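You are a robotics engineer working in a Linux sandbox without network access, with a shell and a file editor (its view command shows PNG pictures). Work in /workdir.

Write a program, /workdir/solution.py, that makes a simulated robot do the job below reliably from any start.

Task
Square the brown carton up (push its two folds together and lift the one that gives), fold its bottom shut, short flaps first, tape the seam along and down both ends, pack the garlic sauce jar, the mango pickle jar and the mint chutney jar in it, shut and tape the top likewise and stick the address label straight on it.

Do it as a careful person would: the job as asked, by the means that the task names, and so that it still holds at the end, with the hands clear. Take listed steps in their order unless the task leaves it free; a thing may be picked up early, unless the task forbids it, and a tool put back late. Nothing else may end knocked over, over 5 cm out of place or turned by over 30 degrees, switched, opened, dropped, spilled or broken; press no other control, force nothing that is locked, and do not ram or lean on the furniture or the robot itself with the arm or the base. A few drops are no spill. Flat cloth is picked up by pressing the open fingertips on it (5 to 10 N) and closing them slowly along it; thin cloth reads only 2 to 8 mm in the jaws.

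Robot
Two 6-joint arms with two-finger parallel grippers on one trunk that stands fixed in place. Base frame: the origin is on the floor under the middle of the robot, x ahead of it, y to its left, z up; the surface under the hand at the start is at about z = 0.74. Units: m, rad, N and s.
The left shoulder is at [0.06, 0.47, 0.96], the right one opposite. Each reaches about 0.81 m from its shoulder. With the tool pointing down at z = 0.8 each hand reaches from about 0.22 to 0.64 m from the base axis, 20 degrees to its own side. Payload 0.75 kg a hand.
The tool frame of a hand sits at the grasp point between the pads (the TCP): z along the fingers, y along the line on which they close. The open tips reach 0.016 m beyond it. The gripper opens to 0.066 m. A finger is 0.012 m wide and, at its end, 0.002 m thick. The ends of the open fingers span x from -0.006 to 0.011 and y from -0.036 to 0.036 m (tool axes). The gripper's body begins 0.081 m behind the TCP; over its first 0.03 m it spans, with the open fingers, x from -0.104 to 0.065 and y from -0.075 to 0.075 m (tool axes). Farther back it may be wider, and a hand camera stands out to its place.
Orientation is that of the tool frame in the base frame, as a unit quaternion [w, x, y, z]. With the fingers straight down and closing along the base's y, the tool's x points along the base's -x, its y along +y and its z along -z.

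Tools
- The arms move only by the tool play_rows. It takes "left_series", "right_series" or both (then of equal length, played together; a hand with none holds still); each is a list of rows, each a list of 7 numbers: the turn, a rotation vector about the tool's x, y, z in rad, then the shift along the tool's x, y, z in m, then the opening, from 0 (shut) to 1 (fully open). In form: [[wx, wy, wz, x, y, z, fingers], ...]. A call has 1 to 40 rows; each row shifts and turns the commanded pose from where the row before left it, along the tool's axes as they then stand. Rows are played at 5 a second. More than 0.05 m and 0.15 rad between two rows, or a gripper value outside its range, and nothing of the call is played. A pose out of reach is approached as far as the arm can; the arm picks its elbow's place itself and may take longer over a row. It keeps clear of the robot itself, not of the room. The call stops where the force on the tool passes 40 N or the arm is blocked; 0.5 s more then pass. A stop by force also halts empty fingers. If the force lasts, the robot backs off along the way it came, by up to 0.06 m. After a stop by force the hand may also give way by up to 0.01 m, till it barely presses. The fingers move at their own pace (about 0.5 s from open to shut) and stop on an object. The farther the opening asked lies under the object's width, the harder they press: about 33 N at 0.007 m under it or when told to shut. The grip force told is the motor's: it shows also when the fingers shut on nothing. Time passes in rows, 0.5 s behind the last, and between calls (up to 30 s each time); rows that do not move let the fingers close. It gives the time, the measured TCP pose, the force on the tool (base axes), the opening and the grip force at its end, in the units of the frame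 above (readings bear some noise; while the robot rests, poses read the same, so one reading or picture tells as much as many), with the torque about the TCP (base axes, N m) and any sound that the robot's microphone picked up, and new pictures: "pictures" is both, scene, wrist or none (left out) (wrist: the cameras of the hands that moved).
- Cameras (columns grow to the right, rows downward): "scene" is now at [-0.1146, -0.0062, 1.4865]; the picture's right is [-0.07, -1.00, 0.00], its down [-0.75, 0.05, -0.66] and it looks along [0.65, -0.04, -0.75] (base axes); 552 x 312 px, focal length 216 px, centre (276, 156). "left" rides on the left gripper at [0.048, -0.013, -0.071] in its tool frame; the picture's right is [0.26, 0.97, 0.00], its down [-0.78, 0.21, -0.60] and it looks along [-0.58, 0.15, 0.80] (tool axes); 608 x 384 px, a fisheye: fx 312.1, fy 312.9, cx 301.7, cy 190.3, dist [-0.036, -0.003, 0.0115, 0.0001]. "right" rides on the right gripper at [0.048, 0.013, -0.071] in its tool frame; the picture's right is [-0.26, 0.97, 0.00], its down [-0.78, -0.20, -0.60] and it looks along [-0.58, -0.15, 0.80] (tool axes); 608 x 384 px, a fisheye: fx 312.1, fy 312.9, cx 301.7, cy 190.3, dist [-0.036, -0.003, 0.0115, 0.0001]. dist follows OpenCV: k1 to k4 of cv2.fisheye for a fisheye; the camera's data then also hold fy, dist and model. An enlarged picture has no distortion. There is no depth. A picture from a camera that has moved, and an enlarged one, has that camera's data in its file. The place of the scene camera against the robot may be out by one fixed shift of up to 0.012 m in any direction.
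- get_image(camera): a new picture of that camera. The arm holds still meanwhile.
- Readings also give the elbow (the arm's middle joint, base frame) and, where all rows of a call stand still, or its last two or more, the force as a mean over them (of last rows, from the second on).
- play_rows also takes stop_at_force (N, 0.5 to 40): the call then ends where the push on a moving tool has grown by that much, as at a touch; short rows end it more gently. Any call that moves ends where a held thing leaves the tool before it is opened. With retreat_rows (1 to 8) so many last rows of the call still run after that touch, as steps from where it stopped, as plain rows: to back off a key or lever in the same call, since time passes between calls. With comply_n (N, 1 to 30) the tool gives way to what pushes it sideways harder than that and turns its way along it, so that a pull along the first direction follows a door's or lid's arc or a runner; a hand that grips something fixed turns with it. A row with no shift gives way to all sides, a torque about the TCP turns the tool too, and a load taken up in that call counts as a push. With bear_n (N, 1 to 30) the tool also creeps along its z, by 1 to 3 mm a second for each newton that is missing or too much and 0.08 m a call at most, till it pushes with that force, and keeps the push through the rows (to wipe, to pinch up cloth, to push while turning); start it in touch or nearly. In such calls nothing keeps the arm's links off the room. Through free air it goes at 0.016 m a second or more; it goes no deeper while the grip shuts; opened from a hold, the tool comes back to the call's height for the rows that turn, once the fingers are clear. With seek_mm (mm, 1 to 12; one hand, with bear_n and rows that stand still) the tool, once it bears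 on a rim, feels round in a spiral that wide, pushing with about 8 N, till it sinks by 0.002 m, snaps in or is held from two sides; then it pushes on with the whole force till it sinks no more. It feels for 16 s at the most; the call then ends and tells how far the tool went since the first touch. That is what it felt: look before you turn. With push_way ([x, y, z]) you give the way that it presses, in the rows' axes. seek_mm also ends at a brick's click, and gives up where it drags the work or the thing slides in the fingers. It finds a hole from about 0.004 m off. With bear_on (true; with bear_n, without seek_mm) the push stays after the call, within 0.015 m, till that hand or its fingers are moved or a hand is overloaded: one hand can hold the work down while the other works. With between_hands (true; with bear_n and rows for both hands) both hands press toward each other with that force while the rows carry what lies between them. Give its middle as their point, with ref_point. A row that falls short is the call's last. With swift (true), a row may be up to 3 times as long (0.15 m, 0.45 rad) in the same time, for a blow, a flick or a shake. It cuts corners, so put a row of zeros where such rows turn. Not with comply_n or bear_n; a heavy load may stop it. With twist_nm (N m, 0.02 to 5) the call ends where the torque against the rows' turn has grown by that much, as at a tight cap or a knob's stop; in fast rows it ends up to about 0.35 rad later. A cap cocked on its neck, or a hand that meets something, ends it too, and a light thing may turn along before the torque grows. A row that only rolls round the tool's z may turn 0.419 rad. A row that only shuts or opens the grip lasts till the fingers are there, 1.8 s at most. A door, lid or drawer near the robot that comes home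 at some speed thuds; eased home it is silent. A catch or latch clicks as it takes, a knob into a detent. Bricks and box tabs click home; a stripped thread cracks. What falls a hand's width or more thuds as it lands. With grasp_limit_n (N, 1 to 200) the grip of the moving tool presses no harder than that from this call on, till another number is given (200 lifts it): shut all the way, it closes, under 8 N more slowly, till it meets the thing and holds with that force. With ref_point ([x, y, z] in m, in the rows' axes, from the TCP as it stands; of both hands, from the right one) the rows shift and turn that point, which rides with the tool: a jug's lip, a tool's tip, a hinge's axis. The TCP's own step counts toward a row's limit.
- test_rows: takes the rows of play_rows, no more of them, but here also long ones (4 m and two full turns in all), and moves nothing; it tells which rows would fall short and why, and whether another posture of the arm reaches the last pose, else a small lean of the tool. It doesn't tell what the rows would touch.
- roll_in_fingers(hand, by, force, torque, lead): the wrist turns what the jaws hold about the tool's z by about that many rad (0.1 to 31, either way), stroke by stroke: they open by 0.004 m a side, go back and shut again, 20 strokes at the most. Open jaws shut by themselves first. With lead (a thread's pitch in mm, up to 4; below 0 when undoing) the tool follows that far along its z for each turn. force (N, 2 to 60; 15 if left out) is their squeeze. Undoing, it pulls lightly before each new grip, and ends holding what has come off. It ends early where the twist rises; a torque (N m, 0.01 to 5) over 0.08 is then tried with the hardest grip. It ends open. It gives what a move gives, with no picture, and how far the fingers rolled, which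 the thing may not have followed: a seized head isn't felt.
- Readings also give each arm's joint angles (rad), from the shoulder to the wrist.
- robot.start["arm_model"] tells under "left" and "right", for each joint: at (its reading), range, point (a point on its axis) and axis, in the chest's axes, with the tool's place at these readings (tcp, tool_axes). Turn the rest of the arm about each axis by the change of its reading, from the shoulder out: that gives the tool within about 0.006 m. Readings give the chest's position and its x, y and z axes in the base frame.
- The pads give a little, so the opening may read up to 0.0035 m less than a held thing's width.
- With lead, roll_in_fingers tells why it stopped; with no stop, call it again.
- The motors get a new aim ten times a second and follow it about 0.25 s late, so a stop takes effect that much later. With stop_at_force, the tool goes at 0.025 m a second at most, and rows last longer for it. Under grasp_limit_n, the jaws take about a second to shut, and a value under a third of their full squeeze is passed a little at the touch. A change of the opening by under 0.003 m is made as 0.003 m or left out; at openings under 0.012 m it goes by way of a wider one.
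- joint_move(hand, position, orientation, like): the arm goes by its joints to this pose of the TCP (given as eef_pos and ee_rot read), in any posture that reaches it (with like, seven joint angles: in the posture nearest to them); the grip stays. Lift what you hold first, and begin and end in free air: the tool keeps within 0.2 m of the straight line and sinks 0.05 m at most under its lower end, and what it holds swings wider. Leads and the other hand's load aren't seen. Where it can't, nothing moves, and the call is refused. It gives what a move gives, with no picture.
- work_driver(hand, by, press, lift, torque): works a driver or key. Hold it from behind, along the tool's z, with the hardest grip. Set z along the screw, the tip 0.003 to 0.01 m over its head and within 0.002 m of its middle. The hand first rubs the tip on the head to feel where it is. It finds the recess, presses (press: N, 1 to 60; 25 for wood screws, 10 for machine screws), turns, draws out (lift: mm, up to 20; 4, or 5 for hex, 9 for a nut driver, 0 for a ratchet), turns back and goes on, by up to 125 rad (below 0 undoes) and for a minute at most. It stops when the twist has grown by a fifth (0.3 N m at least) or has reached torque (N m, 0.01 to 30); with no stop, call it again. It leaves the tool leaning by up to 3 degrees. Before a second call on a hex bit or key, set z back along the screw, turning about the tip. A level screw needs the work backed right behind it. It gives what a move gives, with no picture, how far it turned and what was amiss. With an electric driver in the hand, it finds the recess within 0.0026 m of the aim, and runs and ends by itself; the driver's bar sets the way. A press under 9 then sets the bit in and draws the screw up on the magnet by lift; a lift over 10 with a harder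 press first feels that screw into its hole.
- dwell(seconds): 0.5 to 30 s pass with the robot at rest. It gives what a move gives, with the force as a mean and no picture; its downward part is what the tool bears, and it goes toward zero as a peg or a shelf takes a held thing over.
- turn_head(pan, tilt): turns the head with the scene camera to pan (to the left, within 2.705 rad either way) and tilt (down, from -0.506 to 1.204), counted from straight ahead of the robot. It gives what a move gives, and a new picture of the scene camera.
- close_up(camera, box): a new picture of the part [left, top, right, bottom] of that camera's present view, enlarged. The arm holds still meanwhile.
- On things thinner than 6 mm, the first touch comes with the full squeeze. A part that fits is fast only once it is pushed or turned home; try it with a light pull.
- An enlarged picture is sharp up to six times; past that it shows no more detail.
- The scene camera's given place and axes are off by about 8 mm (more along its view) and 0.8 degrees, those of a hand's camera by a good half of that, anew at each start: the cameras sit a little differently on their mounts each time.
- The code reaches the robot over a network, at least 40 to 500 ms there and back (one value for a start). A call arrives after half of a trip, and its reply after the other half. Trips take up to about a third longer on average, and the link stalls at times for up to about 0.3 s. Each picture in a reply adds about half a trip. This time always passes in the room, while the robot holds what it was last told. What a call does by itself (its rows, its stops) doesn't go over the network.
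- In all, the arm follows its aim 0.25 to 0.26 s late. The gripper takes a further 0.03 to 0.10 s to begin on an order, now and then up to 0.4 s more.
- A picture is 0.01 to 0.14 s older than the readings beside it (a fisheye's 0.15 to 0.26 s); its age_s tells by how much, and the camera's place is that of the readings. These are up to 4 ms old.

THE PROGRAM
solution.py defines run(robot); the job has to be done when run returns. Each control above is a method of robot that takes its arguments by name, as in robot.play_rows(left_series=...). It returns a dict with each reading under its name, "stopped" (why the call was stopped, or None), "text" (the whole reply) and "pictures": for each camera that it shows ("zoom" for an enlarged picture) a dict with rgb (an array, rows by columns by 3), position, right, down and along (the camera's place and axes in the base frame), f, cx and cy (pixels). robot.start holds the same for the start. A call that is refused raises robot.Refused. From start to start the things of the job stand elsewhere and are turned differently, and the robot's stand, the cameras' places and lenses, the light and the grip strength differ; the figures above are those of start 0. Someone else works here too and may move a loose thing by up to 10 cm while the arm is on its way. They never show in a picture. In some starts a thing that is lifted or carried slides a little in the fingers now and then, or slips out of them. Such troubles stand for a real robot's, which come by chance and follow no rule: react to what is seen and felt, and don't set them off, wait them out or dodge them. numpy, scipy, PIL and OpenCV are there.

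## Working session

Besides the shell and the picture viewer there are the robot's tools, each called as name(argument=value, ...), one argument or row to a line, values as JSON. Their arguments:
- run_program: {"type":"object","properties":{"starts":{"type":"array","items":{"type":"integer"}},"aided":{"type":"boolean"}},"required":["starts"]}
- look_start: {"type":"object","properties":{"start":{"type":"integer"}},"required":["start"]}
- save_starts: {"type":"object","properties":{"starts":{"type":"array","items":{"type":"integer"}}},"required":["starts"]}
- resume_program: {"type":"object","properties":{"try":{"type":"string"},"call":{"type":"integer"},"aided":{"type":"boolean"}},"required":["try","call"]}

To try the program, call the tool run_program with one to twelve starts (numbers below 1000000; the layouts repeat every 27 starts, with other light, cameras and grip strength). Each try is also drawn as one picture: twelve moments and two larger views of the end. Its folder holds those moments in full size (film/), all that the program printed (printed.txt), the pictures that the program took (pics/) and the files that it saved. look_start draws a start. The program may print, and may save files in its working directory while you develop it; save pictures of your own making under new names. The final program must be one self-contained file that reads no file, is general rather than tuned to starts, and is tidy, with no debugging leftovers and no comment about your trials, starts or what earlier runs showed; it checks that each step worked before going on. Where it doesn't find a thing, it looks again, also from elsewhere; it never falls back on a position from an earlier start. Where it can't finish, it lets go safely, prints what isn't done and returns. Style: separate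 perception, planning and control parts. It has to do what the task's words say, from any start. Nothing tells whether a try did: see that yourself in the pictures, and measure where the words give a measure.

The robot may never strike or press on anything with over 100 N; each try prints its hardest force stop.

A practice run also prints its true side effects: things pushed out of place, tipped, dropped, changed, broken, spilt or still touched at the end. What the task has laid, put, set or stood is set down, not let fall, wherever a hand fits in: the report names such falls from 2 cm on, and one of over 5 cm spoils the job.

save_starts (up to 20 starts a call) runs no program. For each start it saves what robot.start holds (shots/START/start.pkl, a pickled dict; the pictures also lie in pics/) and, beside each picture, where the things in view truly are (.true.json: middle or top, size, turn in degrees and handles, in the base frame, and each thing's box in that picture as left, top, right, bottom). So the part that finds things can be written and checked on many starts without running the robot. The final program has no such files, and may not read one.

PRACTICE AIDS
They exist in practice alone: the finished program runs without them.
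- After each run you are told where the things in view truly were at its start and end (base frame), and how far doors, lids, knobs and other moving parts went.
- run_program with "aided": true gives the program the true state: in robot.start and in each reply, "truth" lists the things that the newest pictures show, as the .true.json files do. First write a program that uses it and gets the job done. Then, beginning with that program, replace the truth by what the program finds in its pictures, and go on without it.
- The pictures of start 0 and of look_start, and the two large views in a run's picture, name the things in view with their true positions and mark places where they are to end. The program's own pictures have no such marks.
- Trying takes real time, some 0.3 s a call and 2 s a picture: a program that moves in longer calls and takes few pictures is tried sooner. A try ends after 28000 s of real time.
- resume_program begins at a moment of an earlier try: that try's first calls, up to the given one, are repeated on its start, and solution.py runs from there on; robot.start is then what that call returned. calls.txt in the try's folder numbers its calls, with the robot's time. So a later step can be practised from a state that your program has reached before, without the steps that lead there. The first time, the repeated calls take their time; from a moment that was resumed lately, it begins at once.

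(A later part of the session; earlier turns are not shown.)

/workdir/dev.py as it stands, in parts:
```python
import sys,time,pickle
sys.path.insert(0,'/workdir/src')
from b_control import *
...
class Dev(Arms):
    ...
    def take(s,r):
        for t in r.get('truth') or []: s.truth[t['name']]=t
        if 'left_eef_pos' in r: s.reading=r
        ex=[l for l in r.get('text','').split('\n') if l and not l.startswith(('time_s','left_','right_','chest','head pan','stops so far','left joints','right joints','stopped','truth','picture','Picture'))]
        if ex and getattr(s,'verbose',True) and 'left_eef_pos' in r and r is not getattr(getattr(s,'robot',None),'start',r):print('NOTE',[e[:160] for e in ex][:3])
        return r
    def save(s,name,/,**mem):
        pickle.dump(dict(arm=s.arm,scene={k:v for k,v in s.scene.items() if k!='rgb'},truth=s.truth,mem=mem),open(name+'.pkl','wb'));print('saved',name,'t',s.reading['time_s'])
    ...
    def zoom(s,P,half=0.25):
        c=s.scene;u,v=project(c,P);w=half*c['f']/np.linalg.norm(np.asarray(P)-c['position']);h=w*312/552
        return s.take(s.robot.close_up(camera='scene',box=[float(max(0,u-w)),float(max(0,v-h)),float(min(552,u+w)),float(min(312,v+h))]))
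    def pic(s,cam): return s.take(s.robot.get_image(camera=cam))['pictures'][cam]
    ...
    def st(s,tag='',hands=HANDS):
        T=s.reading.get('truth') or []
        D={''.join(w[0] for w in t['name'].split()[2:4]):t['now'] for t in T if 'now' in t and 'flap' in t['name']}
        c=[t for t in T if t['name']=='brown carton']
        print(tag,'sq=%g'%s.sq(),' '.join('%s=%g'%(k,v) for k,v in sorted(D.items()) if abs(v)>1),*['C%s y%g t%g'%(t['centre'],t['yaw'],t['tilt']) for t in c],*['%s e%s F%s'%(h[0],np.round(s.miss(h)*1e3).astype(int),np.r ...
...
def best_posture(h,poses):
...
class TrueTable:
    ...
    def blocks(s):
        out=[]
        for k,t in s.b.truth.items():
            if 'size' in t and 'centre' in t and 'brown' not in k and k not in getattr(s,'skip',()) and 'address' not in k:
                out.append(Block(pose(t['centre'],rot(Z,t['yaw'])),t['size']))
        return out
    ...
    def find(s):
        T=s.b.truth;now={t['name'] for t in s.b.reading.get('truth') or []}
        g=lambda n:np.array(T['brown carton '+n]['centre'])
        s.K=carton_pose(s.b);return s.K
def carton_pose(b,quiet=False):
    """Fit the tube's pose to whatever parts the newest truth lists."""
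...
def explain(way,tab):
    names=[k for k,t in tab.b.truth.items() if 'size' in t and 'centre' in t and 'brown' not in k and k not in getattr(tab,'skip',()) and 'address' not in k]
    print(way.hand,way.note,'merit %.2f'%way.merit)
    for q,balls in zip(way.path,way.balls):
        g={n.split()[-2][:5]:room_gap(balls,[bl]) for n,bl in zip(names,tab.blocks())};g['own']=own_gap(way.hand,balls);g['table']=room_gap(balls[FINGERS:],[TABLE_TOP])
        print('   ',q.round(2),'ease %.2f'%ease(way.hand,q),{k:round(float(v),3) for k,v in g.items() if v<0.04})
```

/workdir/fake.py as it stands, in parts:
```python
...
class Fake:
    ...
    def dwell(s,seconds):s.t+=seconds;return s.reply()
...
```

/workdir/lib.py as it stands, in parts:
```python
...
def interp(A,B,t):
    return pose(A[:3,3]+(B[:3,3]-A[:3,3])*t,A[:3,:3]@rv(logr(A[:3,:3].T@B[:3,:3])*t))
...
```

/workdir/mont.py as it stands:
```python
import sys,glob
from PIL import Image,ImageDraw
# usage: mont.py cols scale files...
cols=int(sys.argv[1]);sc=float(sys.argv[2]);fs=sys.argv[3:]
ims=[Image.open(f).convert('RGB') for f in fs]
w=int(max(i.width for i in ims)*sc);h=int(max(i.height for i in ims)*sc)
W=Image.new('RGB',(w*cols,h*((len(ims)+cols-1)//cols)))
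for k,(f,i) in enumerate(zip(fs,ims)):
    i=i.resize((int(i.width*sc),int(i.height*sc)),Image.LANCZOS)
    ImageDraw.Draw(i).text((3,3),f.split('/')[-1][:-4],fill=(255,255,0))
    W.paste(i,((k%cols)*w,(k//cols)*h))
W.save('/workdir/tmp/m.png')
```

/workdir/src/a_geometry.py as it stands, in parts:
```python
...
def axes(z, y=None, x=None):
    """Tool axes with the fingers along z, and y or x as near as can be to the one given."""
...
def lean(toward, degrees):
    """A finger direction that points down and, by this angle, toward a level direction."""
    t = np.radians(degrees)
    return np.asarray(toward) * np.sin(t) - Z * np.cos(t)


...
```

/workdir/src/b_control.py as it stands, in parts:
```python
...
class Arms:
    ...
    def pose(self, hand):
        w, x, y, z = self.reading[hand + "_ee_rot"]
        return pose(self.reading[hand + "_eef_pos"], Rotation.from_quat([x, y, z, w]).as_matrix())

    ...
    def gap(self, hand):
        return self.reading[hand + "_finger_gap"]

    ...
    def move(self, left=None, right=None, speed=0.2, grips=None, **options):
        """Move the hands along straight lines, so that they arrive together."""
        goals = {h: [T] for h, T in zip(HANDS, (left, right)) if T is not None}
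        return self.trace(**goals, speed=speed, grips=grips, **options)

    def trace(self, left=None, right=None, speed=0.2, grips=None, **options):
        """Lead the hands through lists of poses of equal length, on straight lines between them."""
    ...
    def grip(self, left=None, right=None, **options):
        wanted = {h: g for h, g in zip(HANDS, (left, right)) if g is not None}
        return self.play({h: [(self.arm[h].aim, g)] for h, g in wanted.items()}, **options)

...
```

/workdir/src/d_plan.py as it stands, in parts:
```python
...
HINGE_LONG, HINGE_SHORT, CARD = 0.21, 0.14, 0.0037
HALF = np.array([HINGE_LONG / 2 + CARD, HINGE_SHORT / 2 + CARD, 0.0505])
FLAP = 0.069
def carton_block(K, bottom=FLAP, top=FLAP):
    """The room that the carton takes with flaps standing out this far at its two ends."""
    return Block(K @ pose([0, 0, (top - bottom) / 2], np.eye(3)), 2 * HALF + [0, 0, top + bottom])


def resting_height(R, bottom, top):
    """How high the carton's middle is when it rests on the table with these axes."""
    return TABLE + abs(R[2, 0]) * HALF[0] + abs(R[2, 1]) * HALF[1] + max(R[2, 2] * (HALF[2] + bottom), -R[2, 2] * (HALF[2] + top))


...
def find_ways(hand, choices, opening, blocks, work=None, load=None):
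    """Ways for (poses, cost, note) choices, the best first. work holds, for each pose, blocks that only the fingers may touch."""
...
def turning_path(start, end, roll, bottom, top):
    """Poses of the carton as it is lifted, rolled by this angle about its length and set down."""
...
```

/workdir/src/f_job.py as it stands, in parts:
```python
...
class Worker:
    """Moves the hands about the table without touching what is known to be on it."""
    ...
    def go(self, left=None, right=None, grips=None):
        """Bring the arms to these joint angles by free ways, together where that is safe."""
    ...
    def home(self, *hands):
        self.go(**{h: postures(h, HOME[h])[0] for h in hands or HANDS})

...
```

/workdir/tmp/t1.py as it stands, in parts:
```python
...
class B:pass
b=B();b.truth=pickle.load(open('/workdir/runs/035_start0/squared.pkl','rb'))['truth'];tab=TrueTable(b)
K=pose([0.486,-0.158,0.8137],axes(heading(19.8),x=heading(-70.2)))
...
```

resume_program(
  try="035_start0",
  call=43,
  aided=true,
)

```text
start 0: the program ran to its end; ended at 109 s after 26 calls; force stops 1, the hardest at 40 N; side effects: none; picture: runs/040_start0/film.png
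truly, at the start (base frame, m): brown carton middle [0.442, -0.068, 0.742], turned -69.0 degrees; garlic sauce jar middle [0.42, 0.348, 0.782], turned -90.0 degrees; brown carton inside top [0.401, -0.085, 0.813], turned -69.0 degrees; mango pickle jar middle [0.42, 0.268, 0.782], turned -90.0 degrees; mint chutney jar middle [0.42, 0.188, 0.782], turned -90.0 degrees; address label middle [0.56, 0.224, 0.815], turned -101.0 degrees; brown carton left bottom flap middle [0.353, -0.066, 0.748], turned to 0.0 degrees (shut 90.0, open 0.0); brown carton front bottom flap middle [0.362, -0.1, 0.742], turned to 0.0 degrees (shut 90.0, open 0.0); brown carton left wall middle [0.429, -0.036, 0.748], turned to 2.0 degrees (shut 90.0, open 0.0); brown carton left top flap middle [0.506, -0.006, 0.748], turned to 0.0 degrees (shut 90.0, open 0.0); brown carton front top flap middle [0.523, -0.037, 0.742], turned to 0.0 degrees (shut 90.0, open 0.0); brown carton back bottom flap middle [0.413, -0.23, 0.751], turned to 0.0 degrees (shut 90.0, open 0.0); brown carton back wall middle [0.493, -0.199, 0.751], turned to 178.0 degrees (shut 90.0, open 0.0); preserves board middle [0.42, 0.268, 0.744], turned -90.0 degrees; brown carton back top flap middle [0.574, -0.167, 0.751], turned to 0.0 degrees (shut 90.0, open 0.0); label feeder middle [0.592, 0.217, 0.777], turned -101.0 degrees
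truly, at the end (base frame, m): brown carton middle [0.436, -0.08, 0.742], turned -74.0 degrees; garlic sauce jar middle [0.42, 0.348, 0.782], turned -90.0 degrees; brown carton inside top [0.393, -0.092, 0.813], turned -74.0 degrees; mango pickle jar middle [0.42, 0.268, 0.782], turned -90.0 degrees; mint chutney jar middle [0.42, 0.188, 0.782], turned -90.0 degrees; address label middle [0.56, 0.224, 0.815], turned -101.0 degrees; striped tea towel middle [0.016, 0.63, 0.987], its own corners [[0.157, 0.637, 0.862], [-0.118, 0.643, 0.861], [-0.118, 0.621, 0.87], [0.156, 0.625, 0.869]], 6% lying open; brown carton back bottom flap middle [0.37, -0.163, 0.871], turned to 0.0 degrees (shut 90.0, open 0.0); brown carton right bottom flap middle [0.394, -0.235, 0.806], turned to -0.0 degrees (shut 90.0, open 0.0); brown carton back wall middle [0.453, -0.139, 0.871], turned to 116.1 degrees (shut 90.0, open 0.0); preserves board middle [0.42, 0.268, 0.744], turned -90.0 degrees; red tape gun middle [0.477, -0.486, 0.769], turned 16.0 degrees
truly, parts that move: brown carton left bottom flap turns from 90 (shut) to 0 (open) degrees: 0 at the start, 0 to 0 on the way, 0 at the end; brown carton front bottom flap turns from 90 (shut) to 0 (open) degrees: 0 at the start, 0 to 0.6 on the way, 0.6 at the end; brown carton left wall turns from 90 (shut) to 0 (open) degrees: 2 at the start, 2 to 86.3 on the way, 63.9 at the end; brown carton left top flap turns from 90 (shut) to 0 (open) degrees: 0 at the start, 0 to 0 on the way, 0 at the end; brown carton front top flap turns from 90 (shut) to 0 (open) degrees: 0 at the start, 0 to 0 on the way, 0 at the end; brown carton back bottom flap turns from 90 (shut) to 0 (open) degrees: 0 at the start, 0 to 0 on the way, 0 at the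 end; brown carton back wall turns from 90 (shut) to 0 (open) degrees: 178 at the start, 93.7 to 178 on the way, 116.1 at the end; brown carton back top flap turns from 90 (shut) to 0 (open) degrees: 0 at the start, 0 to 0 on the way, 0 at the end
K [ 0.4856 -0.158   0.8135] yaw -70.5 z [0.9429 0.3331 0.0001] n 11 res 0.0037
[((22, 0, 0, -30), 0.94), ((22, 0, 0, -30), 0.94), ((22, 0, 0, 60), 0.93)] [((300, 22, 22), 0.64), ((270, 22, -22), 0.63), ((270, 22, 0), 0.49)]
squeezed sq=82.7  C[0.485, -0.154, 0.742] y-71 t0 l e[-1  2 -1] F[-12  17   6] r e[ 4 -7  2] F[18 -5 -8]
K [ 0.4875 -0.1619  0.813 ] yaw -70.6 z [0.9431 0.3326 0.0006] n 11 res 0.0037
   L [-0.1048 -0.0393 -0.0007] R [ 0.1021 -0.0247 -0.0277] [ 0.1028 -0.0593  0.0308]
lifted sq=79.3  C[0.478, -0.143, 0.742] y-73 t0 l e[-4 -1  1] F[ 2  0 -6] r e[-1  1  1] F[ 4  0 -8]
K [ 0.4821 -0.1558  0.8125] yaw -72.5 z [ 0.9537  0.3007 -0.0007] n 11 res 0.0039
   L [-0.0956 -0.0986 -0.0046] R [ 0.102  -0.0814 -0.0239] [ 0.0999 -0.1157  0.0347]
half sq=79.3  C[0.478, -0.143, 0.742] y-73 t0 l e[-1  0  1] F[-10   7   3] r e[ 2 -2  0] F[-17  -2   2]
K [ 0.4821 -0.1558  0.8125] yaw -72.5 z [ 0.9537  0.3007 -0.0007] n 11 res 0.0039
   L [-0.118  -0.1133  0.0379] R [ 0.0762 -0.1217 -0.019 ] [ 0.0849 -0.1042  0.0461]
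rolled sq=82  C[0.476, -0.143, 0.742] y-73 t0 l e[-1  0  0] F[-15   9   3] r e[13 -1 34] F[ 6  0 23]
K [ 0.4792 -0.152   0.8128] yaw -73.1 z [ 0.9568  0.2907 -0.0024] n 11 res 0.0041
   L [-0.1291 -0.0672  0.0593] R [ 0.0606 -0.1287 -0.004 ] [ 0.069  -0.0736  0.035 ]
HALTED stopped in row 3 (right hand): the force on the tool passed its limit at 40 N (the readings are from after the stop); the commanded pose is now the me
down sq=81.4  C[0.475, -0.143, 0.742] y-73 t0 l e[-1  0 -1] F[ 0 -1  4] r e[0 1 0] F[-1  0  6]
K [ 0.4783 -0.153   0.8128] yaw -72.6 z [0.9542 0.2992 0.0001] n 11 res 0.0040
   L [-0.1306 -0.0405  0.0618] R [ 0.0612 -0.1272  0.    ] [ 0.07   -0.0724  0.0392]
free sq=63.9  C[0.436, -0.08, 0.742] y-74 t0 l e[0 1 1] F[15 -9 -8] r e[ 1 -2  1] F[17  1 -8]
K [ 0.4441 -0.1095  0.8065] yaw -74.2 z [ 0.9622  0.2723 -0.0008] n 10 res 0.0038
   L [-0.1303 -0.0537  0.095 ] R [ 0.1587 -0.084  -0.0035] [ 0.1678 -0.0252  0.0294]
K [ 0.4441 -0.1095  0.8065] yaw -74.2 z [ 0.9622  0.2723 -0.0008] n 10 res 0.0038
home sq=63.9  C[0.436, -0.08, 0.742] y-74 t0 l e[-1  0 -1] F[ 7 -3  5] r e[2 1 1] F[7 1 6]
K [ 0.4444 -0.1092  0.8064] yaw -73.6 z [0.9591 0.283  0.0048] n 5 res 0.0018
   L [-0.5621 -0.256  -0.0333] R [ 0.211  -0.2601 -0.2581] [ 0.2762 -0.2601 -0.2776]
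saved stood t 109.3
```

```bash
cd /workdir
cat >> src/d_plan.py <<'E'


def plan_pinch(path, side, end, bottom, top, blocks, work):
    """Ways for carrying the carton by the long flap on one side (+1 front, -1 back) at one end (+1 top, -1 bottom)."""
    ways = []
    for hand in HANDS:
        choices = []
        for slant, flip in itertools.product(range(-60, 61, 15), (1, -1)):
            R = axes(rot(Y, slant) @ (-end * Z), y=flip * Y)
            G = put([0, 0, TIP], [0, side * (HALF[1] - CARD / 2), end * (HALF[2] + FLAP - 0.035)], R)
            back = pose(end * 0.06 * Z, np.eye(3)) @ G
            choices.append(([path[0] @ back] + [K @ G for K in path] + [path[-1] @ back], 0.003 * abs(slant), (slant, flip)))
        room = [[carton_block(K, bottom, top)] for K in [path[0]] + path + [path[-1]]]
        ways += find_ways(hand, choices, 1.0, blocks, room)
    return sorted(ways, key=lambda w: -w.merit)
E
cat > solution.py <<'E'
import sys
sys.path.insert(0,'/workdir')
from dev import *
def run(robot):
    b=Dev(robot,'/workdir/runs/035_start0/squared.pkl');tab=TrueTable(b);w=Worker(b,tab)
    b.pic('scene');b.take(robot.dwell(seconds=0.5))
    K=tab.find()
    R=rot(Z,-70)@rot(X,180)
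    E=pose([0.44,-0.11,resting_height(R,FLAP,FLAP)],R)
    path = turning_path(K,E,-90,FLAP,FLAP)
    ways=plan_pinch(path,-1,-1,FLAP,FLAP,tab.blocks(),None)
    print([(x.hand,x.note,round(x.merit,2)) for x in ways[:6]]);way=ways[0];h=way.hand;explain(way,tab)
    w.go(**{h:way.path[0]},grips={h:1.0})
    def rep(t):
        b.zoom(K[:3,3]+0.03*Z,0.3);b.take(robot.dwell(seconds=0.5));b.st(t);carton_pose(b)
    b.trace(**{h:way.poses[1:2]},speed=0.1);b.grip(**{h:0});rep('pinched');print(b.gap(h))
    b.trace(**{h:way.poses[2:3]},speed=0.1);rep('lifted')
    b.trace(**{h:way.poses[3:6]},speed=0.15);rep('half')
    b.trace(**{h:way.poses[6:-2]},speed=0.15);rep('rolled')
    b.trace(**{h:way.poses[-2:-1]},speed=0.05);rep('down')
    b.grip(**{h:1});b.trace(**{h:way.poses[-1:]},speed=0.1);rep('free')
    tab.find();w.home();rep('home')
    b.save('stood')
E
python fake.py 0 runs/035_start0/squared.pkl | head -18
```

```text
K [ 0.486  -0.1579  0.8135] yaw -70.2 z [0.9409 0.3386 0.0013] n 11 res 0.0037
[('right', (-45, -1), 0.11), ('right', (-60, -1), -0.02)]
right (-45, -1) merit 0.11
    [ 0.33  0.55  2.59  2.34  1.57 -1.57] ease 0.52 {}
    [ 0.33  0.57  2.38  2.34  1.44 -1.43] ease 0.65 {}
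    [ 0.33  0.35  2.42  2.31  1.32 -1.3 ] ease 0.69 {}
    [ 0.37  0.19  2.32  2.16  0.98 -0.86] ease 0.69 {}
    [ 0.4   0.12  2.13  1.76  0.76 -0.22] ease 0.53 {}
    [0.42 0.16 1.86 1.27 0.78 0.48] ease 0.55 {}
    [0.43 0.3  1.56 0.97 0.96 0.98] ease 0.67 {}
    [0.44 0.51 1.23 0.83 1.2  1.32] ease 0.57 {}
    [0.45 0.79 0.83 0.79 1.47 1.61] ease 0.28 {}
    [0.45 0.8  0.88 0.79 1.43 1.57] ease 0.32 {}
    [0.45 0.8  0.68 0.78 1.57 1.71] ease 0.18 {}
pinched sq=86.3  C[0.484, -0.154, 0.742] y-71 t0 l e[0 0 0] F[0 0 0] r e[ 4 -2  0] F[0 0 0]
K [ 0.486  -0.1579  0.8135] yaw -70.2 z [0.9409 0.3386 0.0013] n 11 res 0.0037
0.0
lifted sq=86.3  C[0.484, -0.154, 0.742] y-71 t0 l e[0 0 0] F[0 0 0] r e[ 4 -2  0] F[0 0 0]
```

```bash
cd /workdir; python - <<'E'
s=open('src/d_plan.py').read()
s=s.replace("for slant, flip in itertools.product(range(-60, 61, 15), (1, -1)):\n            R = axes(rot(Y, slant) @ (-end * Z), y=flip * Y)\n            G = put([0, 0, TIP], [0, side * (HALF[1] - CARD / 2), end * (HALF[2] + FLAP - 0.035)], R)",
"for slant, flip, aside in itertools.product(range(-45, 46, 15), (1, -1), (0, 0.04)):\n            R = axes(rot(Y, slant) @ (-end * Z), y=flip * Y)\n            G = put([0, 0, TIP], [-aside * np.sign(R[0, 2]), side * (HALF[1] - CARD / 2), end * (HALF[2] + FLAP - 0.032)], R)")
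s=s.replace("0.003 * abs(slant), (slant, flip)))","0.003 * abs(slant) + 3 * aside, (slant, flip, aside)))")
open('src/d_plan.py','w').write(s)
E
sed -i 's/E=pose(\[0.44,-0.11/E=pose([0.41,-0.12/' solution.py; python fake.py 0 runs/035_start0/squared.pkl | head -14
```

```text
K [ 0.486  -0.1579  0.8135] yaw -70.2 z [0.9409 0.3386 0.0013] n 11 res 0.0037
[('right', (-45, -1, 0.04), 0.74), ('right', (-30, -1, 0.04), 0.6), ('right', (-45, 1, 0.04), 0.44), ('right', (-30, 1, 0.04), np.float64(0.39)), ('right', (-45, -1, 0), 0.2), ('right', (-15, 1, 0), 0.12)]
right (-45, -1, 0.04) merit 0.74
    [ 0.14  0.55  2.58  2.15  1.57 -1.56] ease 0.52 {}
    [ 0.18  0.57  2.38  2.19  1.46 -1.42] ease 0.65 {}
    [ 0.18  0.35  2.41  2.16  1.36 -1.26] ease 0.69 {}
    [ 0.23  0.17  2.35  2.02  1.05 -0.82] ease 0.74 {}
    [ 0.27  0.08  2.18  1.68  0.86 -0.21] ease 0.60 {}
    [0.31 0.1  1.93 1.26 0.87 0.42] ease 0.61 {}
    [0.34 0.22 1.67 0.99 1.02 0.89] ease 0.71 {}
    [0.36 0.4  1.39 0.85 1.22 1.22] ease 0.68 {}
    [0.38 0.63 1.11 0.8  1.43 1.48] ease 0.48 {}
    [0.38 0.64 1.15 0.8  1.4  1.44] ease 0.51 {}
    [0.38 0.61 1.   0.79 1.52 1.57] ease 0.41 {}
```

resume_program(
  try="035_start0",
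  call=43,
  aided=true,
)

```text
start 0: the program ran to its end; ended at 109 s after 26 calls; force stops 0; side effects: none; picture: runs/041_start0/film.png
truly, at the start (base frame, m): brown carton middle [0.442, -0.068, 0.742], turned -69.0 degrees; garlic sauce jar middle [0.42, 0.348, 0.782], turned -90.0 degrees; brown carton inside top [0.401, -0.085, 0.813], turned -69.0 degrees; mango pickle jar middle [0.42, 0.268, 0.782], turned -90.0 degrees; mint chutney jar middle [0.42, 0.188, 0.782], turned -90.0 degrees; address label middle [0.56, 0.224, 0.815], turned -101.0 degrees; brown carton left bottom flap middle [0.353, -0.066, 0.748], turned to 0.0 degrees (shut 90.0, open 0.0); brown carton front bottom flap middle [0.362, -0.1, 0.742], turned to 0.0 degrees (shut 90.0, open 0.0); brown carton left wall middle [0.429, -0.036, 0.748], turned to 2.0 degrees (shut 90.0, open 0.0); brown carton left top flap middle [0.506, -0.006, 0.748], turned to 0.0 degrees (shut 90.0, open 0.0); brown carton front top flap middle [0.523, -0.037, 0.742], turned to 0.0 degrees (shut 90.0, open 0.0); brown carton back bottom flap middle [0.413, -0.23, 0.751], turned to 0.0 degrees (shut 90.0, open 0.0); brown carton back wall middle [0.493, -0.199, 0.751], turned to 178.0 degrees (shut 90.0, open 0.0); preserves board middle [0.42, 0.268, 0.744], turned -90.0 degrees; brown carton back top flap middle [0.574, -0.167, 0.751], turned to 0.0 degrees (shut 90.0, open 0.0); label feeder middle [0.592, 0.217, 0.777], turned -101.0 degrees
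truly, at the end (base frame, m): garlic sauce jar middle [0.42, 0.348, 0.782], turned -90.0 degrees; mango pickle jar middle [0.42, 0.268, 0.782], turned -90.0 degrees; mint chutney jar middle [0.42, 0.188, 0.782], turned -90.0 degrees; address label middle [0.56, 0.224, 0.815], turned -101.0 degrees; brown carton back bottom flap middle [0.274, -0.265, 0.886], turned to -0.6 degrees (shut 90.0, open 0.0); brown carton right bottom flap middle [0.329, -0.354, 0.813], turned to 1.4 degrees (shut 90.0, open 0.0); brown carton back wall middle [0.349, -0.223, 0.885], turned to 91.2 degrees (shut 90.0, open 0.0); brown carton right wall middle [0.401, -0.315, 0.814], turned to 88.8 degrees (shut 90.0, open 0.0); striped tea towel middle [0.016, 0.63, 0.987], its own corners [[0.157, 0.637, 0.862], [-0.118, 0.643, 0.861], [-0.118, 0.621, 0.87], [0.156, 0.625, 0.869]], 6% lying open; brown carton back top flap middle [0.425, -0.18, 0.885], turned to 0.1 degrees (shut 90.0, open 0.0); brown carton left bottom flap middle [0.225, -0.169, 0.814], turned to 0.4 degrees (shut 90.0, open 0.0); brown carton front bottom flap middle [0.273, -0.263, 0.742], turned to 0.8 degrees (shut 90.0, open 0.0); brown carton right top flap middle [0.473, -0.275, 0.813], turned to -1.2 degrees (shut 90.0, open 0.0); brown carton left wall middle [0.296, -0.128, 0.814], turned to 88.8 degrees (shut 90.0, open 0.0); red tape gun middle [0.477, -0.486, 0.769], turned 16.0 degrees; preserves board middle [0.42, 0.268, 0.744], turned -90.0 degrees
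truly, parts that move: brown carton left bottom flap turns from 90 (shut) to 0 (open) degrees: 0 at the start, 0 to 0.4 on the way, 0.4 at the end; brown carton front bottom flap turns from 90 (shut) to 0 (open) degrees: 0 at the start, 0 to 0.8 on the way, 0.8 at the end; brown carton left wall turns from 90 (shut) to 0 (open) degrees: 2 at the start, 2 to 113.8 on the way, 88.8 at the end; brown carton left top flap turns from 90 (shut) to 0 (open) degrees: 0 at the start, 0 to 0 on the way, 0 at the end; brown carton front top flap turns from 90 (shut) to 0 (open) degrees: 0 at the start, 0 to 9.1 on the way, 2 at the end; brown carton back bottom flap turns from 90 (shut) to 0 (open) degrees: 0 at the start, -9.5 to 1.1 on the way, -0.6 at the end; brown carton back wall turns from 90 (shut) to 0 (open) degrees: 178 at the start, 66.2 to 178 on the way, 91.2 at the end; brown carton back top flap turns from 90 (shut) to 0 (open) degrees: 0 at the start, 0 to 0.1 on the way, 0.1 at the end
K [ 0.4856 -0.158   0.8135] yaw -70.5 z [0.9429 0.3331 0.0001] n 11 res 0.0037
[('right', (-45, -1, 0.04), 0.74), ('right', (-30, -1, 0.04), 0.56), ('right', (-45, 1, 0.04), 0.44), ('right', (-30, 1, 0.04), np.float64(0.37)), ('right', (-45, -1, 0), 0.2), ('right', (-15, 1, 0), 0.13)]
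right (-45, -1, 0.04) merit 0.74
    [ 0.15  0.55  2.59  2.16  1.57 -1.56] ease 0.52 {}
    [ 0.19  0.57  2.38  2.2   1.46 -1.42] ease 0.65 {}
    [ 0.19  0.35  2.42  2.17  1.36 -1.27] ease 0.69 {}
    [ 0.23  0.17  2.35  2.03  1.05 -0.82] ease 0.74 {}
    [ 0.27  0.07  2.18  1.68  0.85 -0.21] ease 0.60 {}
    [0.31 0.1  1.94 1.26 0.86 0.42] ease 0.61 {}
    [0.34 0.22 1.67 0.99 1.02 0.89] ease 0.71 {}
    [0.36 0.4  1.39 0.85 1.22 1.22] ease 0.68 {}
    [0.38 0.63 1.11 0.8  1.43 1.48] ease 0.48 {}
    [0.38 0.64 1.15 0.8  1.4  1.44] ease 0.51 {}
    [0.38 0.61 1.   0.79 1.52 1.57] ease 0.41 {}
pinched sq=85.1  C[0.493, -0.153, 0.743] y-66 t1 l e[1 1 9] F[ 3 -4 -2] r e[ 4 -2  0] F[-5 -1  2]
K [ 0.4955 -0.1578  0.8151] yaw -66.0 z [ 0.9135  0.4068 -0.0064] n 11 res 0.0032
0.0024
lifted sq=85.1 bb=1.1 C[0.489, -0.15, 0.803] y-66 t0 l e[ 1  1 10] F[ 5 -5 -2] r e[2 1 0] F[  9   3 -12]
K [ 0.4922 -0.1546  0.8746] yaw -65.9 z [ 0.9128  0.4083 -0.0088] n 11 res 0.0037
half sq=90.6  C[0.398, -0.133, 0.87] y-65 t45 l e[ 1  1 10] F[ 4 -4 -3] r e[ 3 -2  0] F[-12  -4  -3]
K [ 0.4471 -0.1197  0.9204] yaw -65.0 z [ 0.5987  0.4207 -0.6816] n 11 res 0.0026
rolled sq=113.6 bb=-9.4 ft=6.9 C[0.427, -0.163, 0.865] y-61 t62 l e[11 13  7] F[ 2  8 -4] r e[ 14 -19  22] F[-14 -21  11]
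K [ 0.4681 -0.1176  0.9026] yaw -60.5 z [ 0.3109  0.4319 -0.8466] n 11 res 0.0035
down sq=113.7 bb=-3 ft=9.1 C[0.43, -0.164, 0.867] y-60 t65 l e[11 15  6] F[ 0 11 -4] r e[ 20 -15  38] F[ 10 -12  28]
K [ 0.4717 -0.1163  0.9018] yaw -59.3 z [ 0.2519  0.4223 -0.8708] n 11 res 0.0035
free sq=91.1 bb=-1.4 ft=2 rb=1.5 C[0.414, -0.164, 0.84] y-56 t56 l e[1 3 9] F[-1  2 -3] r e[ 0 -2  2] F[-1  1 -8]
K [ 0.4626 -0.129   0.8802] yaw -55.4 z [ 0.4623  0.3233 -0.8257] n 11 res 0.0033
K [ 0.4626 -0.129   0.8802] yaw -55.4 z [ 0.4623  0.3233 -0.8257] n 11 res 0.0033
home sq=88.8 rb=1.4 rt=-1.2 C[0.348, -0.22, 0.742] y-61 t0 l e[-2  1  1] F[ 8 -3  5] r e[1 0 3] F[8 3 6]
K [ 0.349  -0.2213  0.8136] yaw -61.1 z [0.8756 0.483  0.0018] n 10 res 0.0036
saved stood t 109.1
```

```bash
cd /workdir; cat last.sh; ./last.sh 3 0.5 zoom
```

```text
#!/bin/bash
# last.sh cols scale [pattern] : montage of the newest run's pictures
d=$(ls -d /workdir/runs/* | sort | tail -1)
rm -f /workdir/tmp/m.png; python3 /workdir/mont.py $1 $2 $(ls $d/pics/*.png | grep -v /000_ | grep -E "${3:-.}")
```

View /workdir/tmp/m.png

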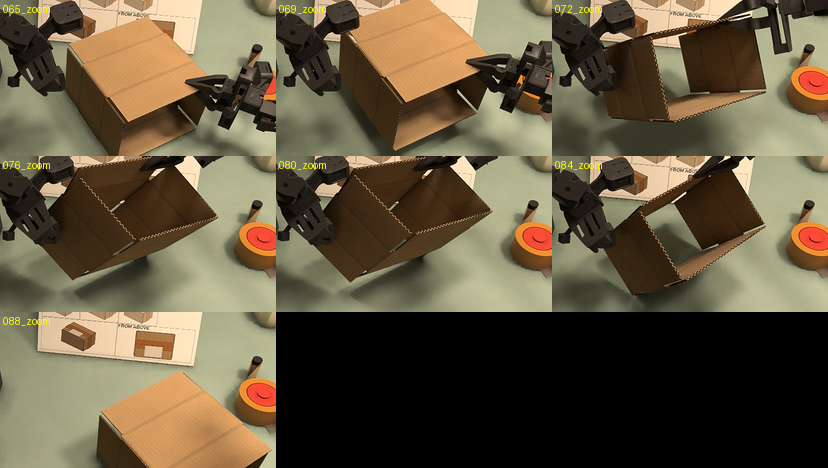

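```bash
cd /workdir; sed -i 's/    w.go(\*\*{h:way.path\[0\]},grips={h:1.0})/    w.home("left");w.go(**{h:way.path[0]},grips={h:1.0})/; s/;explain(way,tab)//' solution.py; python fake.py 0 runs/035_start0/squared.pkl | tail -1
```

```text
dry run ok: t=30 calls=20
```

resume_program(
  try="035_start0",
  call=43,
  aided=true,
)

```text
start 0: the program ran to its end; ended at 113 s after 27 calls; force stops 0; side effects: none; picture: runs/042_start0/film.png
truly, at the start (base frame, m): brown carton middle [0.442, -0.068, 0.742], turned -69.0 degrees; garlic sauce jar middle [0.42, 0.348, 0.782], turned -90.0 degrees; brown carton inside top [0.401, -0.085, 0.813], turned -69.0 degrees; mango pickle jar middle [0.42, 0.268, 0.782], turned -90.0 degrees; mint chutney jar middle [0.42, 0.188, 0.782], turned -90.0 degrees; address label middle [0.56, 0.224, 0.815], turned -101.0 degrees; brown carton left bottom flap middle [0.353, -0.066, 0.748], turned to 0.0 degrees (shut 90.0, open 0.0); brown carton front bottom flap middle [0.362, -0.1, 0.742], turned to 0.0 degrees (shut 90.0, open 0.0); brown carton left wall middle [0.429, -0.036, 0.748], turned to 2.0 degrees (shut 90.0, open 0.0); brown carton left top flap middle [0.506, -0.006, 0.748], turned to 0.0 degrees (shut 90.0, open 0.0); brown carton front top flap middle [0.523, -0.037, 0.742], turned to 0.0 degrees (shut 90.0, open 0.0); brown carton back bottom flap middle [0.413, -0.23, 0.751], turned to 0.0 degrees (shut 90.0, open 0.0); brown carton back wall middle [0.493, -0.199, 0.751], turned to 178.0 degrees (shut 90.0, open 0.0); preserves board middle [0.42, 0.268, 0.744], turned -90.0 degrees; brown carton back top flap middle [0.574, -0.167, 0.751], turned to 0.0 degrees (shut 90.0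, open 0.0); label feeder middle [0.592, 0.217, 0.777], turned -101.0 degrees
truly, at the end (base frame, m): brown carton middle [0.337, -0.077, 0.861], turned -80.0 degrees; garlic sauce jar middle [0.42, 0.348, 0.782], turned -90.0 degrees; brown carton inside top [0.407, -0.065, 0.906], turned -80.0 degrees; mango pickle jar middle [0.42, 0.268, 0.782], turned -90.0 degrees; mint chutney jar middle [0.42, 0.188, 0.782], turned -90.0 degrees; address label middle [0.56, 0.224, 0.815], turned -101.0 degrees; striped tea towel middle [0.016, 0.63, 0.987], its own corners [[0.157, 0.637, 0.862], [-0.118, 0.643, 0.861], [-0.118, 0.621, 0.87], [0.156, 0.625, 0.869]], 6% lying open; brown carton right bottom flap middle [0.427, -0.177, 0.944], turned to -1.4 degrees (shut 90.0, open 0.0); brown carton right wall middle [0.427, -0.176, 0.861], turned to 85.2 degrees (shut 90.0, open 0.0); brown carton front bottom flap middle [0.337, -0.077, 0.948], turned to 0.6 degrees (shut 90.0, open 0.0); preserves board middle [0.42, 0.268, 0.744], turned -90.0 degrees; red tape gun middle [0.477, -0.486, 0.769], turned 16.0 degrees; brown carton right top flap middle [0.427, -0.176, 0.779], turned to -0.0 degrees (shut 90.0, open 0.0); brown carton left bottom flap middle [0.39, 0.035, 0.944], turned to -0.0 degrees (shut 90.0, open 0.0); brown carton back bottom flap middle [0.48, -0.064, 0.948], turned to -1.2 degrees (shut 90.0, open 0.0)
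truly, parts that move: brown carton left bottom flap turns from 90 (shut) to 0 (open) degrees: 0 at the start, 0 to 0 on the way, -0 at the end; brown carton front bottom flap turns from 90 (shut) to 0 (open) degrees: 0 at the start, 0 to 0.6 on the way, 0.6 at the end; brown carton left wall turns from 90 (shut) to 0 (open) degrees: 2 at the start, 2 to 86.3 on the way, 85.2 at the end; brown carton left top flap turns from 90 (shut) to 0 (open) degrees: 0 at the start, 0 to 0 on the way, 0 at the end; brown carton front top flap turns from 90 (shut) to 0 (open) degrees: 0 at the start, 0 to 1.2 on the way, 1.1 at the end; brown carton back bottom flap turns from 90 (shut) to 0 (open) degrees: 0 at the start, -1.2 to 1 on the way, -1.2 at the end; brown carton back wall turns from 90 (shut) to 0 (open) degrees: 178 at the start, 93.7 to 178 on the way, 94.8 at the end; brown carton back top flap turns from 90 (shut) to 0 (open) degrees: 0 at the start, -0.4 to 0 on the way, -0.4 at the end
K [ 0.4856 -0.158   0.8135] yaw -70.5 z [0.9429 0.3331 0.0001] n 11 res 0.0037
[('right', (-45, -1, 0.04), 0.74), ('right', (-30, -1, 0.04), 0.56), ('right', (-45, 1, 0.04), 0.44), ('right', (-30, 1, 0.04), np.float64(0.37)), ('right', (-45, -1, 0), 0.2), ('right', (-15, 1, 0), 0.13)]
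pinched sq=85.2  C[0.493, -0.153, 0.744] y-66 t1 l e[-3  2 -3] F[ 4 -2  2] r e[ 3  1 -1] F[-7 -1  7]
K [ 0.4951 -0.1574  0.8154] yaw -66.1 z [ 0.9144  0.4047 -0.0059] n 11 res 0.0038
0.0024
lifted sq=85.2  C[0.487, -0.15, 0.805] y-65 t0 l e[-3  2 -3] F[ 4 -2  1] r e[-1  1  0] F[ 10   2 -12]
K [ 0.4899 -0.1554  0.8764] yaw -65.6 z [ 0.911   0.4124 -0.0014] n 11 res 0.0041
half sq=85.2  C[0.39, -0.122, 0.873] y-65 t45 l e[-3  3 -3] F[ 4 -1  1] r e[ 1 -1  0] F[-13  -4  -2]
K [ 0.4418 -0.1143  0.922 ] yaw -65.2 z [ 0.6004  0.4141 -0.6841] n 11 res 0.0035
rolled sq=85.2 bb=-1.2 C[0.339, -0.102, 0.907] y-71 t87 l e[-3  3 -3] F[ 4 -1  2] r e[ 1 -3  0] F[-19  -9  -5]
K [ 0.4082 -0.0847  0.9088] yaw -70.7 z [-0.0406  0.2671 -0.9628] n 11 res 0.0040
down sq=85.2 bb=-1.2 C[0.339, -0.101, 0.887] y-71 t87 l e[-3  3 -3] F[ 3 -1  0] r e[ 1 -3 -1] F[6 1 4]
K [ 0.4084 -0.0836  0.888 ] yaw -71.0 z [-0.0386  0.2664 -0.9631] n 11 res 0.0043
free sq=85.2 bb=-1.2 ft=1.1 rb=-1.4 C[0.337, -0.077, 0.861] y-80 t90 l e[-3  3 -3] F[ 1 -1  0] r e[ 2 -1  4] F[-1  0 -7]
K [ 0.4085 -0.0706  0.8609] yaw -80.1 z [ 0.0009 -0.0068 -1.    ] n 11 res 0.0041
K [ 0.4085 -0.0706  0.8609] yaw -80.1 z [ 0.0009 -0.0068 -1.    ] n 11 res 0.0041
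home sq=85.2 bb=-1.2 rb=-1.4 C[0.337, -0.077, 0.861] y-80 t90 l e[-3  3 -3] F[ 3 -1  0] r e[ 0 -1  2] F[8 3 4]
K [ 0.4085 -0.0708  0.8604] yaw -80.1 z [-0.0001 -0.0117 -0.9999] n 7 res 0.0041
saved stood t 112.8
```

```bash
cd /workdir; tail -2 runs/042_start0/calls.txt
cat > solution.py <<'E'
import sys
sys.path.insert(0,'/workdir')
from dev import *
def flap_tip(K,end,out,half,alpha,r,tilt,ysign=1,off=0.0):
    """shut fingertips on the outer face of a flap folded by alpha"""
    up=end*K[:3,2];t=np.radians(alpha)
    hinge=K[:3,3]+up*HALF[2]+out*(half-CARD)
    d=up*np.cos(t)-out*np.sin(t);n=out*np.cos(t)+up*np.sin(t)
    R=axes(lean(-out,tilt),x=ysign*out)
    return put([0,0,TIP],hinge+d*r+n*(CARD+0.003+off),R)
def run(robot):
    b=Dev(robot,'/workdir/runs/042_start0/stood.pkl');tab=TrueTable(b);w=Worker(b,tab)
    b.pic('scene');b.take(robot.dwell(seconds=0.5))
    K=tab.find();u=K[:3,0]
    def P(h,al,off=0):
        return flap_tip(K,-1,u if h=='right' else -u,HALF[0],al,0.052,np.interp(al,[0,90,135],[50,30,18]),-1,off)
    for h in HANDS:print(h,best_posture(h,[P(h,a) for a in range(0,136,15)]))
    w.go(**{h:best_posture(h,[P(h,a,0.04*(a==0)) for a in range(0,136,15)])[1] for h in HANDS},grips={'left':0,'right':0})
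    def rep(t,z=True):
        if z:b.zoom(K[:3,3]+0.05*Z,0.22)
        b.take(robot.dwell(seconds=0.5));b.st(t)
    b.move(P('left',0),P('right',0),speed=0.05);rep(0)
    al=[0,0]
    def to(l,r,speed=0.06):
        n=int(max(abs(l-al[0]),abs(r-al[1]))/15)+1
        b.trace([P('left',al[0]+(l-al[0])*(i+1)/n) for i in range(n)],[P('right',al[1]+(r-al[1])*(i+1)/n) for i in range(n)],speed=speed);al[:]=l,r
    for l,r,z in((20,20,0),(45,45,1),(90,90,1),(45,45,0),(10,10,0),(90,90,0),(110,110,1),(135,110,1),(150,110,0),(110,90,0),(80,60,0),(50,30,0),(10,10,1)):
        to(l,r);rep((l,r),z)
    b.take(robot.dwell(seconds=10));b.st('later')
    b.save('shorts')
E
python fake.py 0 runs/042_start0/stood.pkl | cut -c1-150 | (head -4;tail -1)
```

```text
69 111.5 s close_up
70 112.8 s dwell
K [ 0.4167 -0.0767  0.8665] yaw -86.0 z [ 0.0958  0.0395 -0.9946] n 12 res 0.0739
left (np.float64(0.48065749611191666), array([0.7018, 0.3192, 1.6343, 0.9174, 0.7488, 1.7832]))
right (np.float64(0.8101163346485636), array([0.2929, 0.1991, 1.8647, 1.0151, 1.1047, 1.2923]))
0 sq=85.2 bb=-1.2 ft=1.1 rb=-1.4 C[0.337, -0.077, 0.861] y-80 t90 l e[0 0 0] F[0 0 0] r e[ 3 -1  0] F[0 0 0]
```

```bash
cd /workdir; python fake.py 0 runs/042_start0/stood.pkl | tail -1
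```

```text
dry run ok: t=42 calls=32
```

resume_program(
  try="042_start0",
  call=70,
  aided=true,
)

```text
start 0: the program ran to its end; ended at 167 s after 38 calls; force stops 0; side effects: none; picture: runs/043_start0/film.png
truly, at the start (base frame, m): brown carton middle [0.442, -0.068, 0.742], turned -69.0 degrees; garlic sauce jar middle [0.42, 0.348, 0.782], turned -90.0 degrees; brown carton inside top [0.401, -0.085, 0.813], turned -69.0 degrees; mango pickle jar middle [0.42, 0.268, 0.782], turned -90.0 degrees; mint chutney jar middle [0.42, 0.188, 0.782], turned -90.0 degrees; address label middle [0.56, 0.224, 0.815], turned -101.0 degrees; brown carton left bottom flap middle [0.353, -0.066, 0.748], turned to 0.0 degrees (shut 90.0, open 0.0); brown carton front bottom flap middle [0.362, -0.1, 0.742], turned to 0.0 degrees (shut 90.0, open 0.0); brown carton left wall middle [0.429, -0.036, 0.748], turned to 2.0 degrees (shut 90.0, open 0.0); brown carton left top flap middle [0.506, -0.006, 0.748], turned to 0.0 degrees (shut 90.0, open 0.0); brown carton front top flap middle [0.523, -0.037, 0.742], turned to 0.0 degrees (shut 90.0, open 0.0); brown carton back bottom flap middle [0.413, -0.23, 0.751], turned to 0.0 degrees (shut 90.0, open 0.0); brown carton back wall middle [0.493, -0.199, 0.751], turned to 178.0 degrees (shut 90.0, open 0.0); preserves board middle [0.42, 0.268, 0.744], turned -90.0 degrees; brown carton back top flap middle [0.574, -0.167, 0.751], turned to 0.0 degrees (shut 90.0, open 0.0); label feeder middle [0.592, 0.217, 0.777], turned -101.0 degrees
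truly, at the end (base frame, m): brown carton middle [0.296, -0.1, 0.861], turned -60.0 degrees; garlic sauce jar middle [0.42, 0.348, 0.782], turned -90.0 degrees; brown carton inside top [0.358, -0.063, 0.906], turned -60.0 degrees; mango pickle jar middle [0.42, 0.268, 0.782], turned -90.0 degrees; mint chutney jar middle [0.42, 0.188, 0.782], turned -90.0 degrees; address label middle [0.56, 0.224, 0.815], turned -101.0 degrees; brown carton right bottom flap middle [0.416, -0.157, 0.938], turned to 32.6 degrees (shut 90.0, open 0.0); brown carton left bottom flap middle [0.314, 0.002, 0.943], turned to 11.3 degrees (shut 90.0, open 0.0); brown carton back bottom flap middle [0.45, -0.06, 0.944], turned to -25.7 degrees (shut 90.0, open 0.0); brown carton right wall middle [0.42, -0.176, 0.861], turned to 71.9 degrees (shut 90.0, open 0.0); brown carton left wall middle [0.313, 0.009, 0.861], turned to 71.9 degrees (shut 90.0, open 0.0); brown carton back wall middle [0.436, -0.068, 0.861], turned to 108.1 degrees (shut 90.0, open 0.0); brown carton front bottom flap middle [0.296, -0.1, 0.948], turned to -1.4 degrees (shut 90.0, open 0.0); brown carton right top flap middle [0.42, -0.176, 0.779], turned to -0.4 degrees (shut 90.0, open 0.0); brown carton left top flap middle [0.313, 0.009, 0.779], turned to 0.0 degrees (shut 90.0, open 0.0); brown carton back top flap middle [0.436, -0.068, 0.775], turned to 1.0 degrees (shut 90.0, open 0.0)
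truly, parts that move: brown carton left bottom flap turns from 90 (shut) to 0 (open) degrees: 0 at the start, 0 to 26.5 on the way, 11.3 at the end; brown carton front bottom flap turns from 90 (shut) to 0 (open) degrees: 0 at the start, -9.6 to 0.6 on the way, -1.4 at the end; brown carton left wall turns from 90 (shut) to 0 (open) degrees: 2 at the start, 2 to 86.3 on the way, 71.9 at the end; brown carton left top flap turns from 90 (shut) to 0 (open) degrees: 0 at the start, 0 to 0 on the way, 0 at the end; brown carton front top flap turns from 90 (shut) to 0 (open) degrees: 0 at the start, 0 to 1.1 on the way, 1.1 at the end; brown carton back bottom flap turns from 90 (shut) to 0 (open) degrees: 0 at the start, -48.5 to 1 on the way, -25.7 at the end; brown carton back wall turns from 90 (shut) to 0 (open) degrees: 178 at the start, 93.7 to 178 on the way, 108.1 at the end; brown carton back top flap turns from 90 (shut) to 0 (open) degrees: 0 at the start, -0.8 to 7.2 on the way, 1 at the end
K [ 0.4085 -0.0708  0.8604] yaw -80.1 z [-0.0001 -0.0117 -0.9999] n 7 res 0.0041
left (np.float64(0.4729375504712072), array([0.7242, 0.2557, 1.7851, 1.0191, 0.5994, 1.7408]))
right (np.float64(0.7723107053303386), array([0.3137, 0.2931, 1.7106, 0.9464, 1.1932, 1.3128]))
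0 sq=85.2 bb=-1.2 ft=1.1 rb=-1.4 C[0.336, -0.078, 0.861] y-80 t90 l e[-2  1  0] F[-9 10  0] r e[ 3 -1  0] F[-13  -6   0]
(20, 20) sq=77.7 bb=-1.2 lb=9.8 rb=10.8 C[0.323, -0.086, 0.861] y-72 t90 l e[0 3 0] F[-10  12  -1] r e[ 6 -3  2] F[-7 -6  2]
(45, 45) sq=63.7 bb=-10.9 fb=-1.3 lb=4.3 rb=27.4 C[0.304, -0.093, 0.861] y-61 t90 l e[3 3 3] F[-13  20   0] r e[10 -7  7] F[ -8 -12   4]
(90, 90) sq=65 bb=-34 fb=-4.2 lb=15.3 rb=56.8 C[0.302, -0.099, 0.861] y-61 t90 l e[ 8  7 15] F[-6 17  7] r e[11 -4 21] F[-10 -14  14]
(45, 45) sq=72.3 bb=-30.5 fb=-1.5 lb=6.8 rb=34 C[0.3, -0.104, 0.867] y-58 t89 l e[-1  2  0] F[ 12 -14   0] r e[ 3 -1  3] F[15  7 -1]
(10, 10) sq=77.4 bb=-25.7 fb=-1.4 lb=4.1 rb=28.3 C[0.312, -0.085, 0.861] y-57 t83 l e[-1  1  0] F[ 10 -10  -2] r e[ 3 -2  3] F[15  6  0]
(90, 90) sq=60 bb=-37.1 bt=3.5 fb=-6.5 lb=16.9 rb=52.6 C[0.303, -0.089, 0.861] y-59 t90 l e[ 8  4 12] F[-9 17  5] r e[14 -7 20] F[ -8 -16  13]
(110, 110) sq=62.1 bb=-43.5 bt=6.4 fb=-8.1 lb=21.1 rb=56 C[0.307, -0.092, 0.861] y-59 t90 l e[14  5 23] F[-4 16 10] r e[16 -4 36] F[-12 -19  23]
(135, 110) sq=63.1 bb=-48.5 bt=6.7 fb=-9.5 lb=24.3 rb=57.7 C[0.307, -0.093, 0.861] y-58 t90 l e[15 -2 42] F[-6 15 16] r e[15 -2 34] F[ -9 -14  22]
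(150, 110) sq=65 bb=-48.3 bt=7.2 fb=-8.5 lb=24.1 rb=59.3 C[0.305, -0.094, 0.861] y-58 t90 l e[13 -6 52] F[ 16 -14  22] r e[11  2 33] F[ -9 -10  21]
(110, 90) sq=65.3 bb=-42.1 bt=4.2 fb=-9.6 lb=26.5 rb=58.1 C[0.302, -0.098, 0.861] y-58 t90 l e[ 6  4 21] F[ 9 -7 11] r e[ 7 -3 15] F[12  5  7]
(80, 60) sq=65.4 bb=-43.1 fb=-7.3 lb=21.9 rb=41.3 C[0.3, -0.101, 0.861] y-55 t90 l e[1 1 0] F[ 14 -15  -1] r e[ 6 -2  4] F[14  7 -1]
(50, 30) sq=71.8 bb=-26.1 fb=-1.4 lb=11.4 rb=32.6 C[0.297, -0.1, 0.861] y-60 t90 l e[1 0 2] F[ 12 -14   0] r e[ 2 -2  3] F[14  7 -2]
(10, 10) sq=71.9 bb=-25.7 fb=-1.4 lb=11.3 rb=32.6 C[0.296, -0.1, 0.861] y-60 t90 l e[0 0 1] F[ 12 -12  -2] r e[ 2 -1  2] F[15  6 -2]
later sq=71.9 bb=-25.7 fb=-1.4 lb=11.3 rb=32.6 C[0.296, -0.1, 0.861] y-60 t90 l e[0 1 2] F[ 7 -6 -2] r e[ 1 -2  3] F[ 8  3 -2]
saved shorts t 166.9
```

```bash
cd /workdir; ./last.sh 3 0.85 zoom
```

```text
(no output)
```

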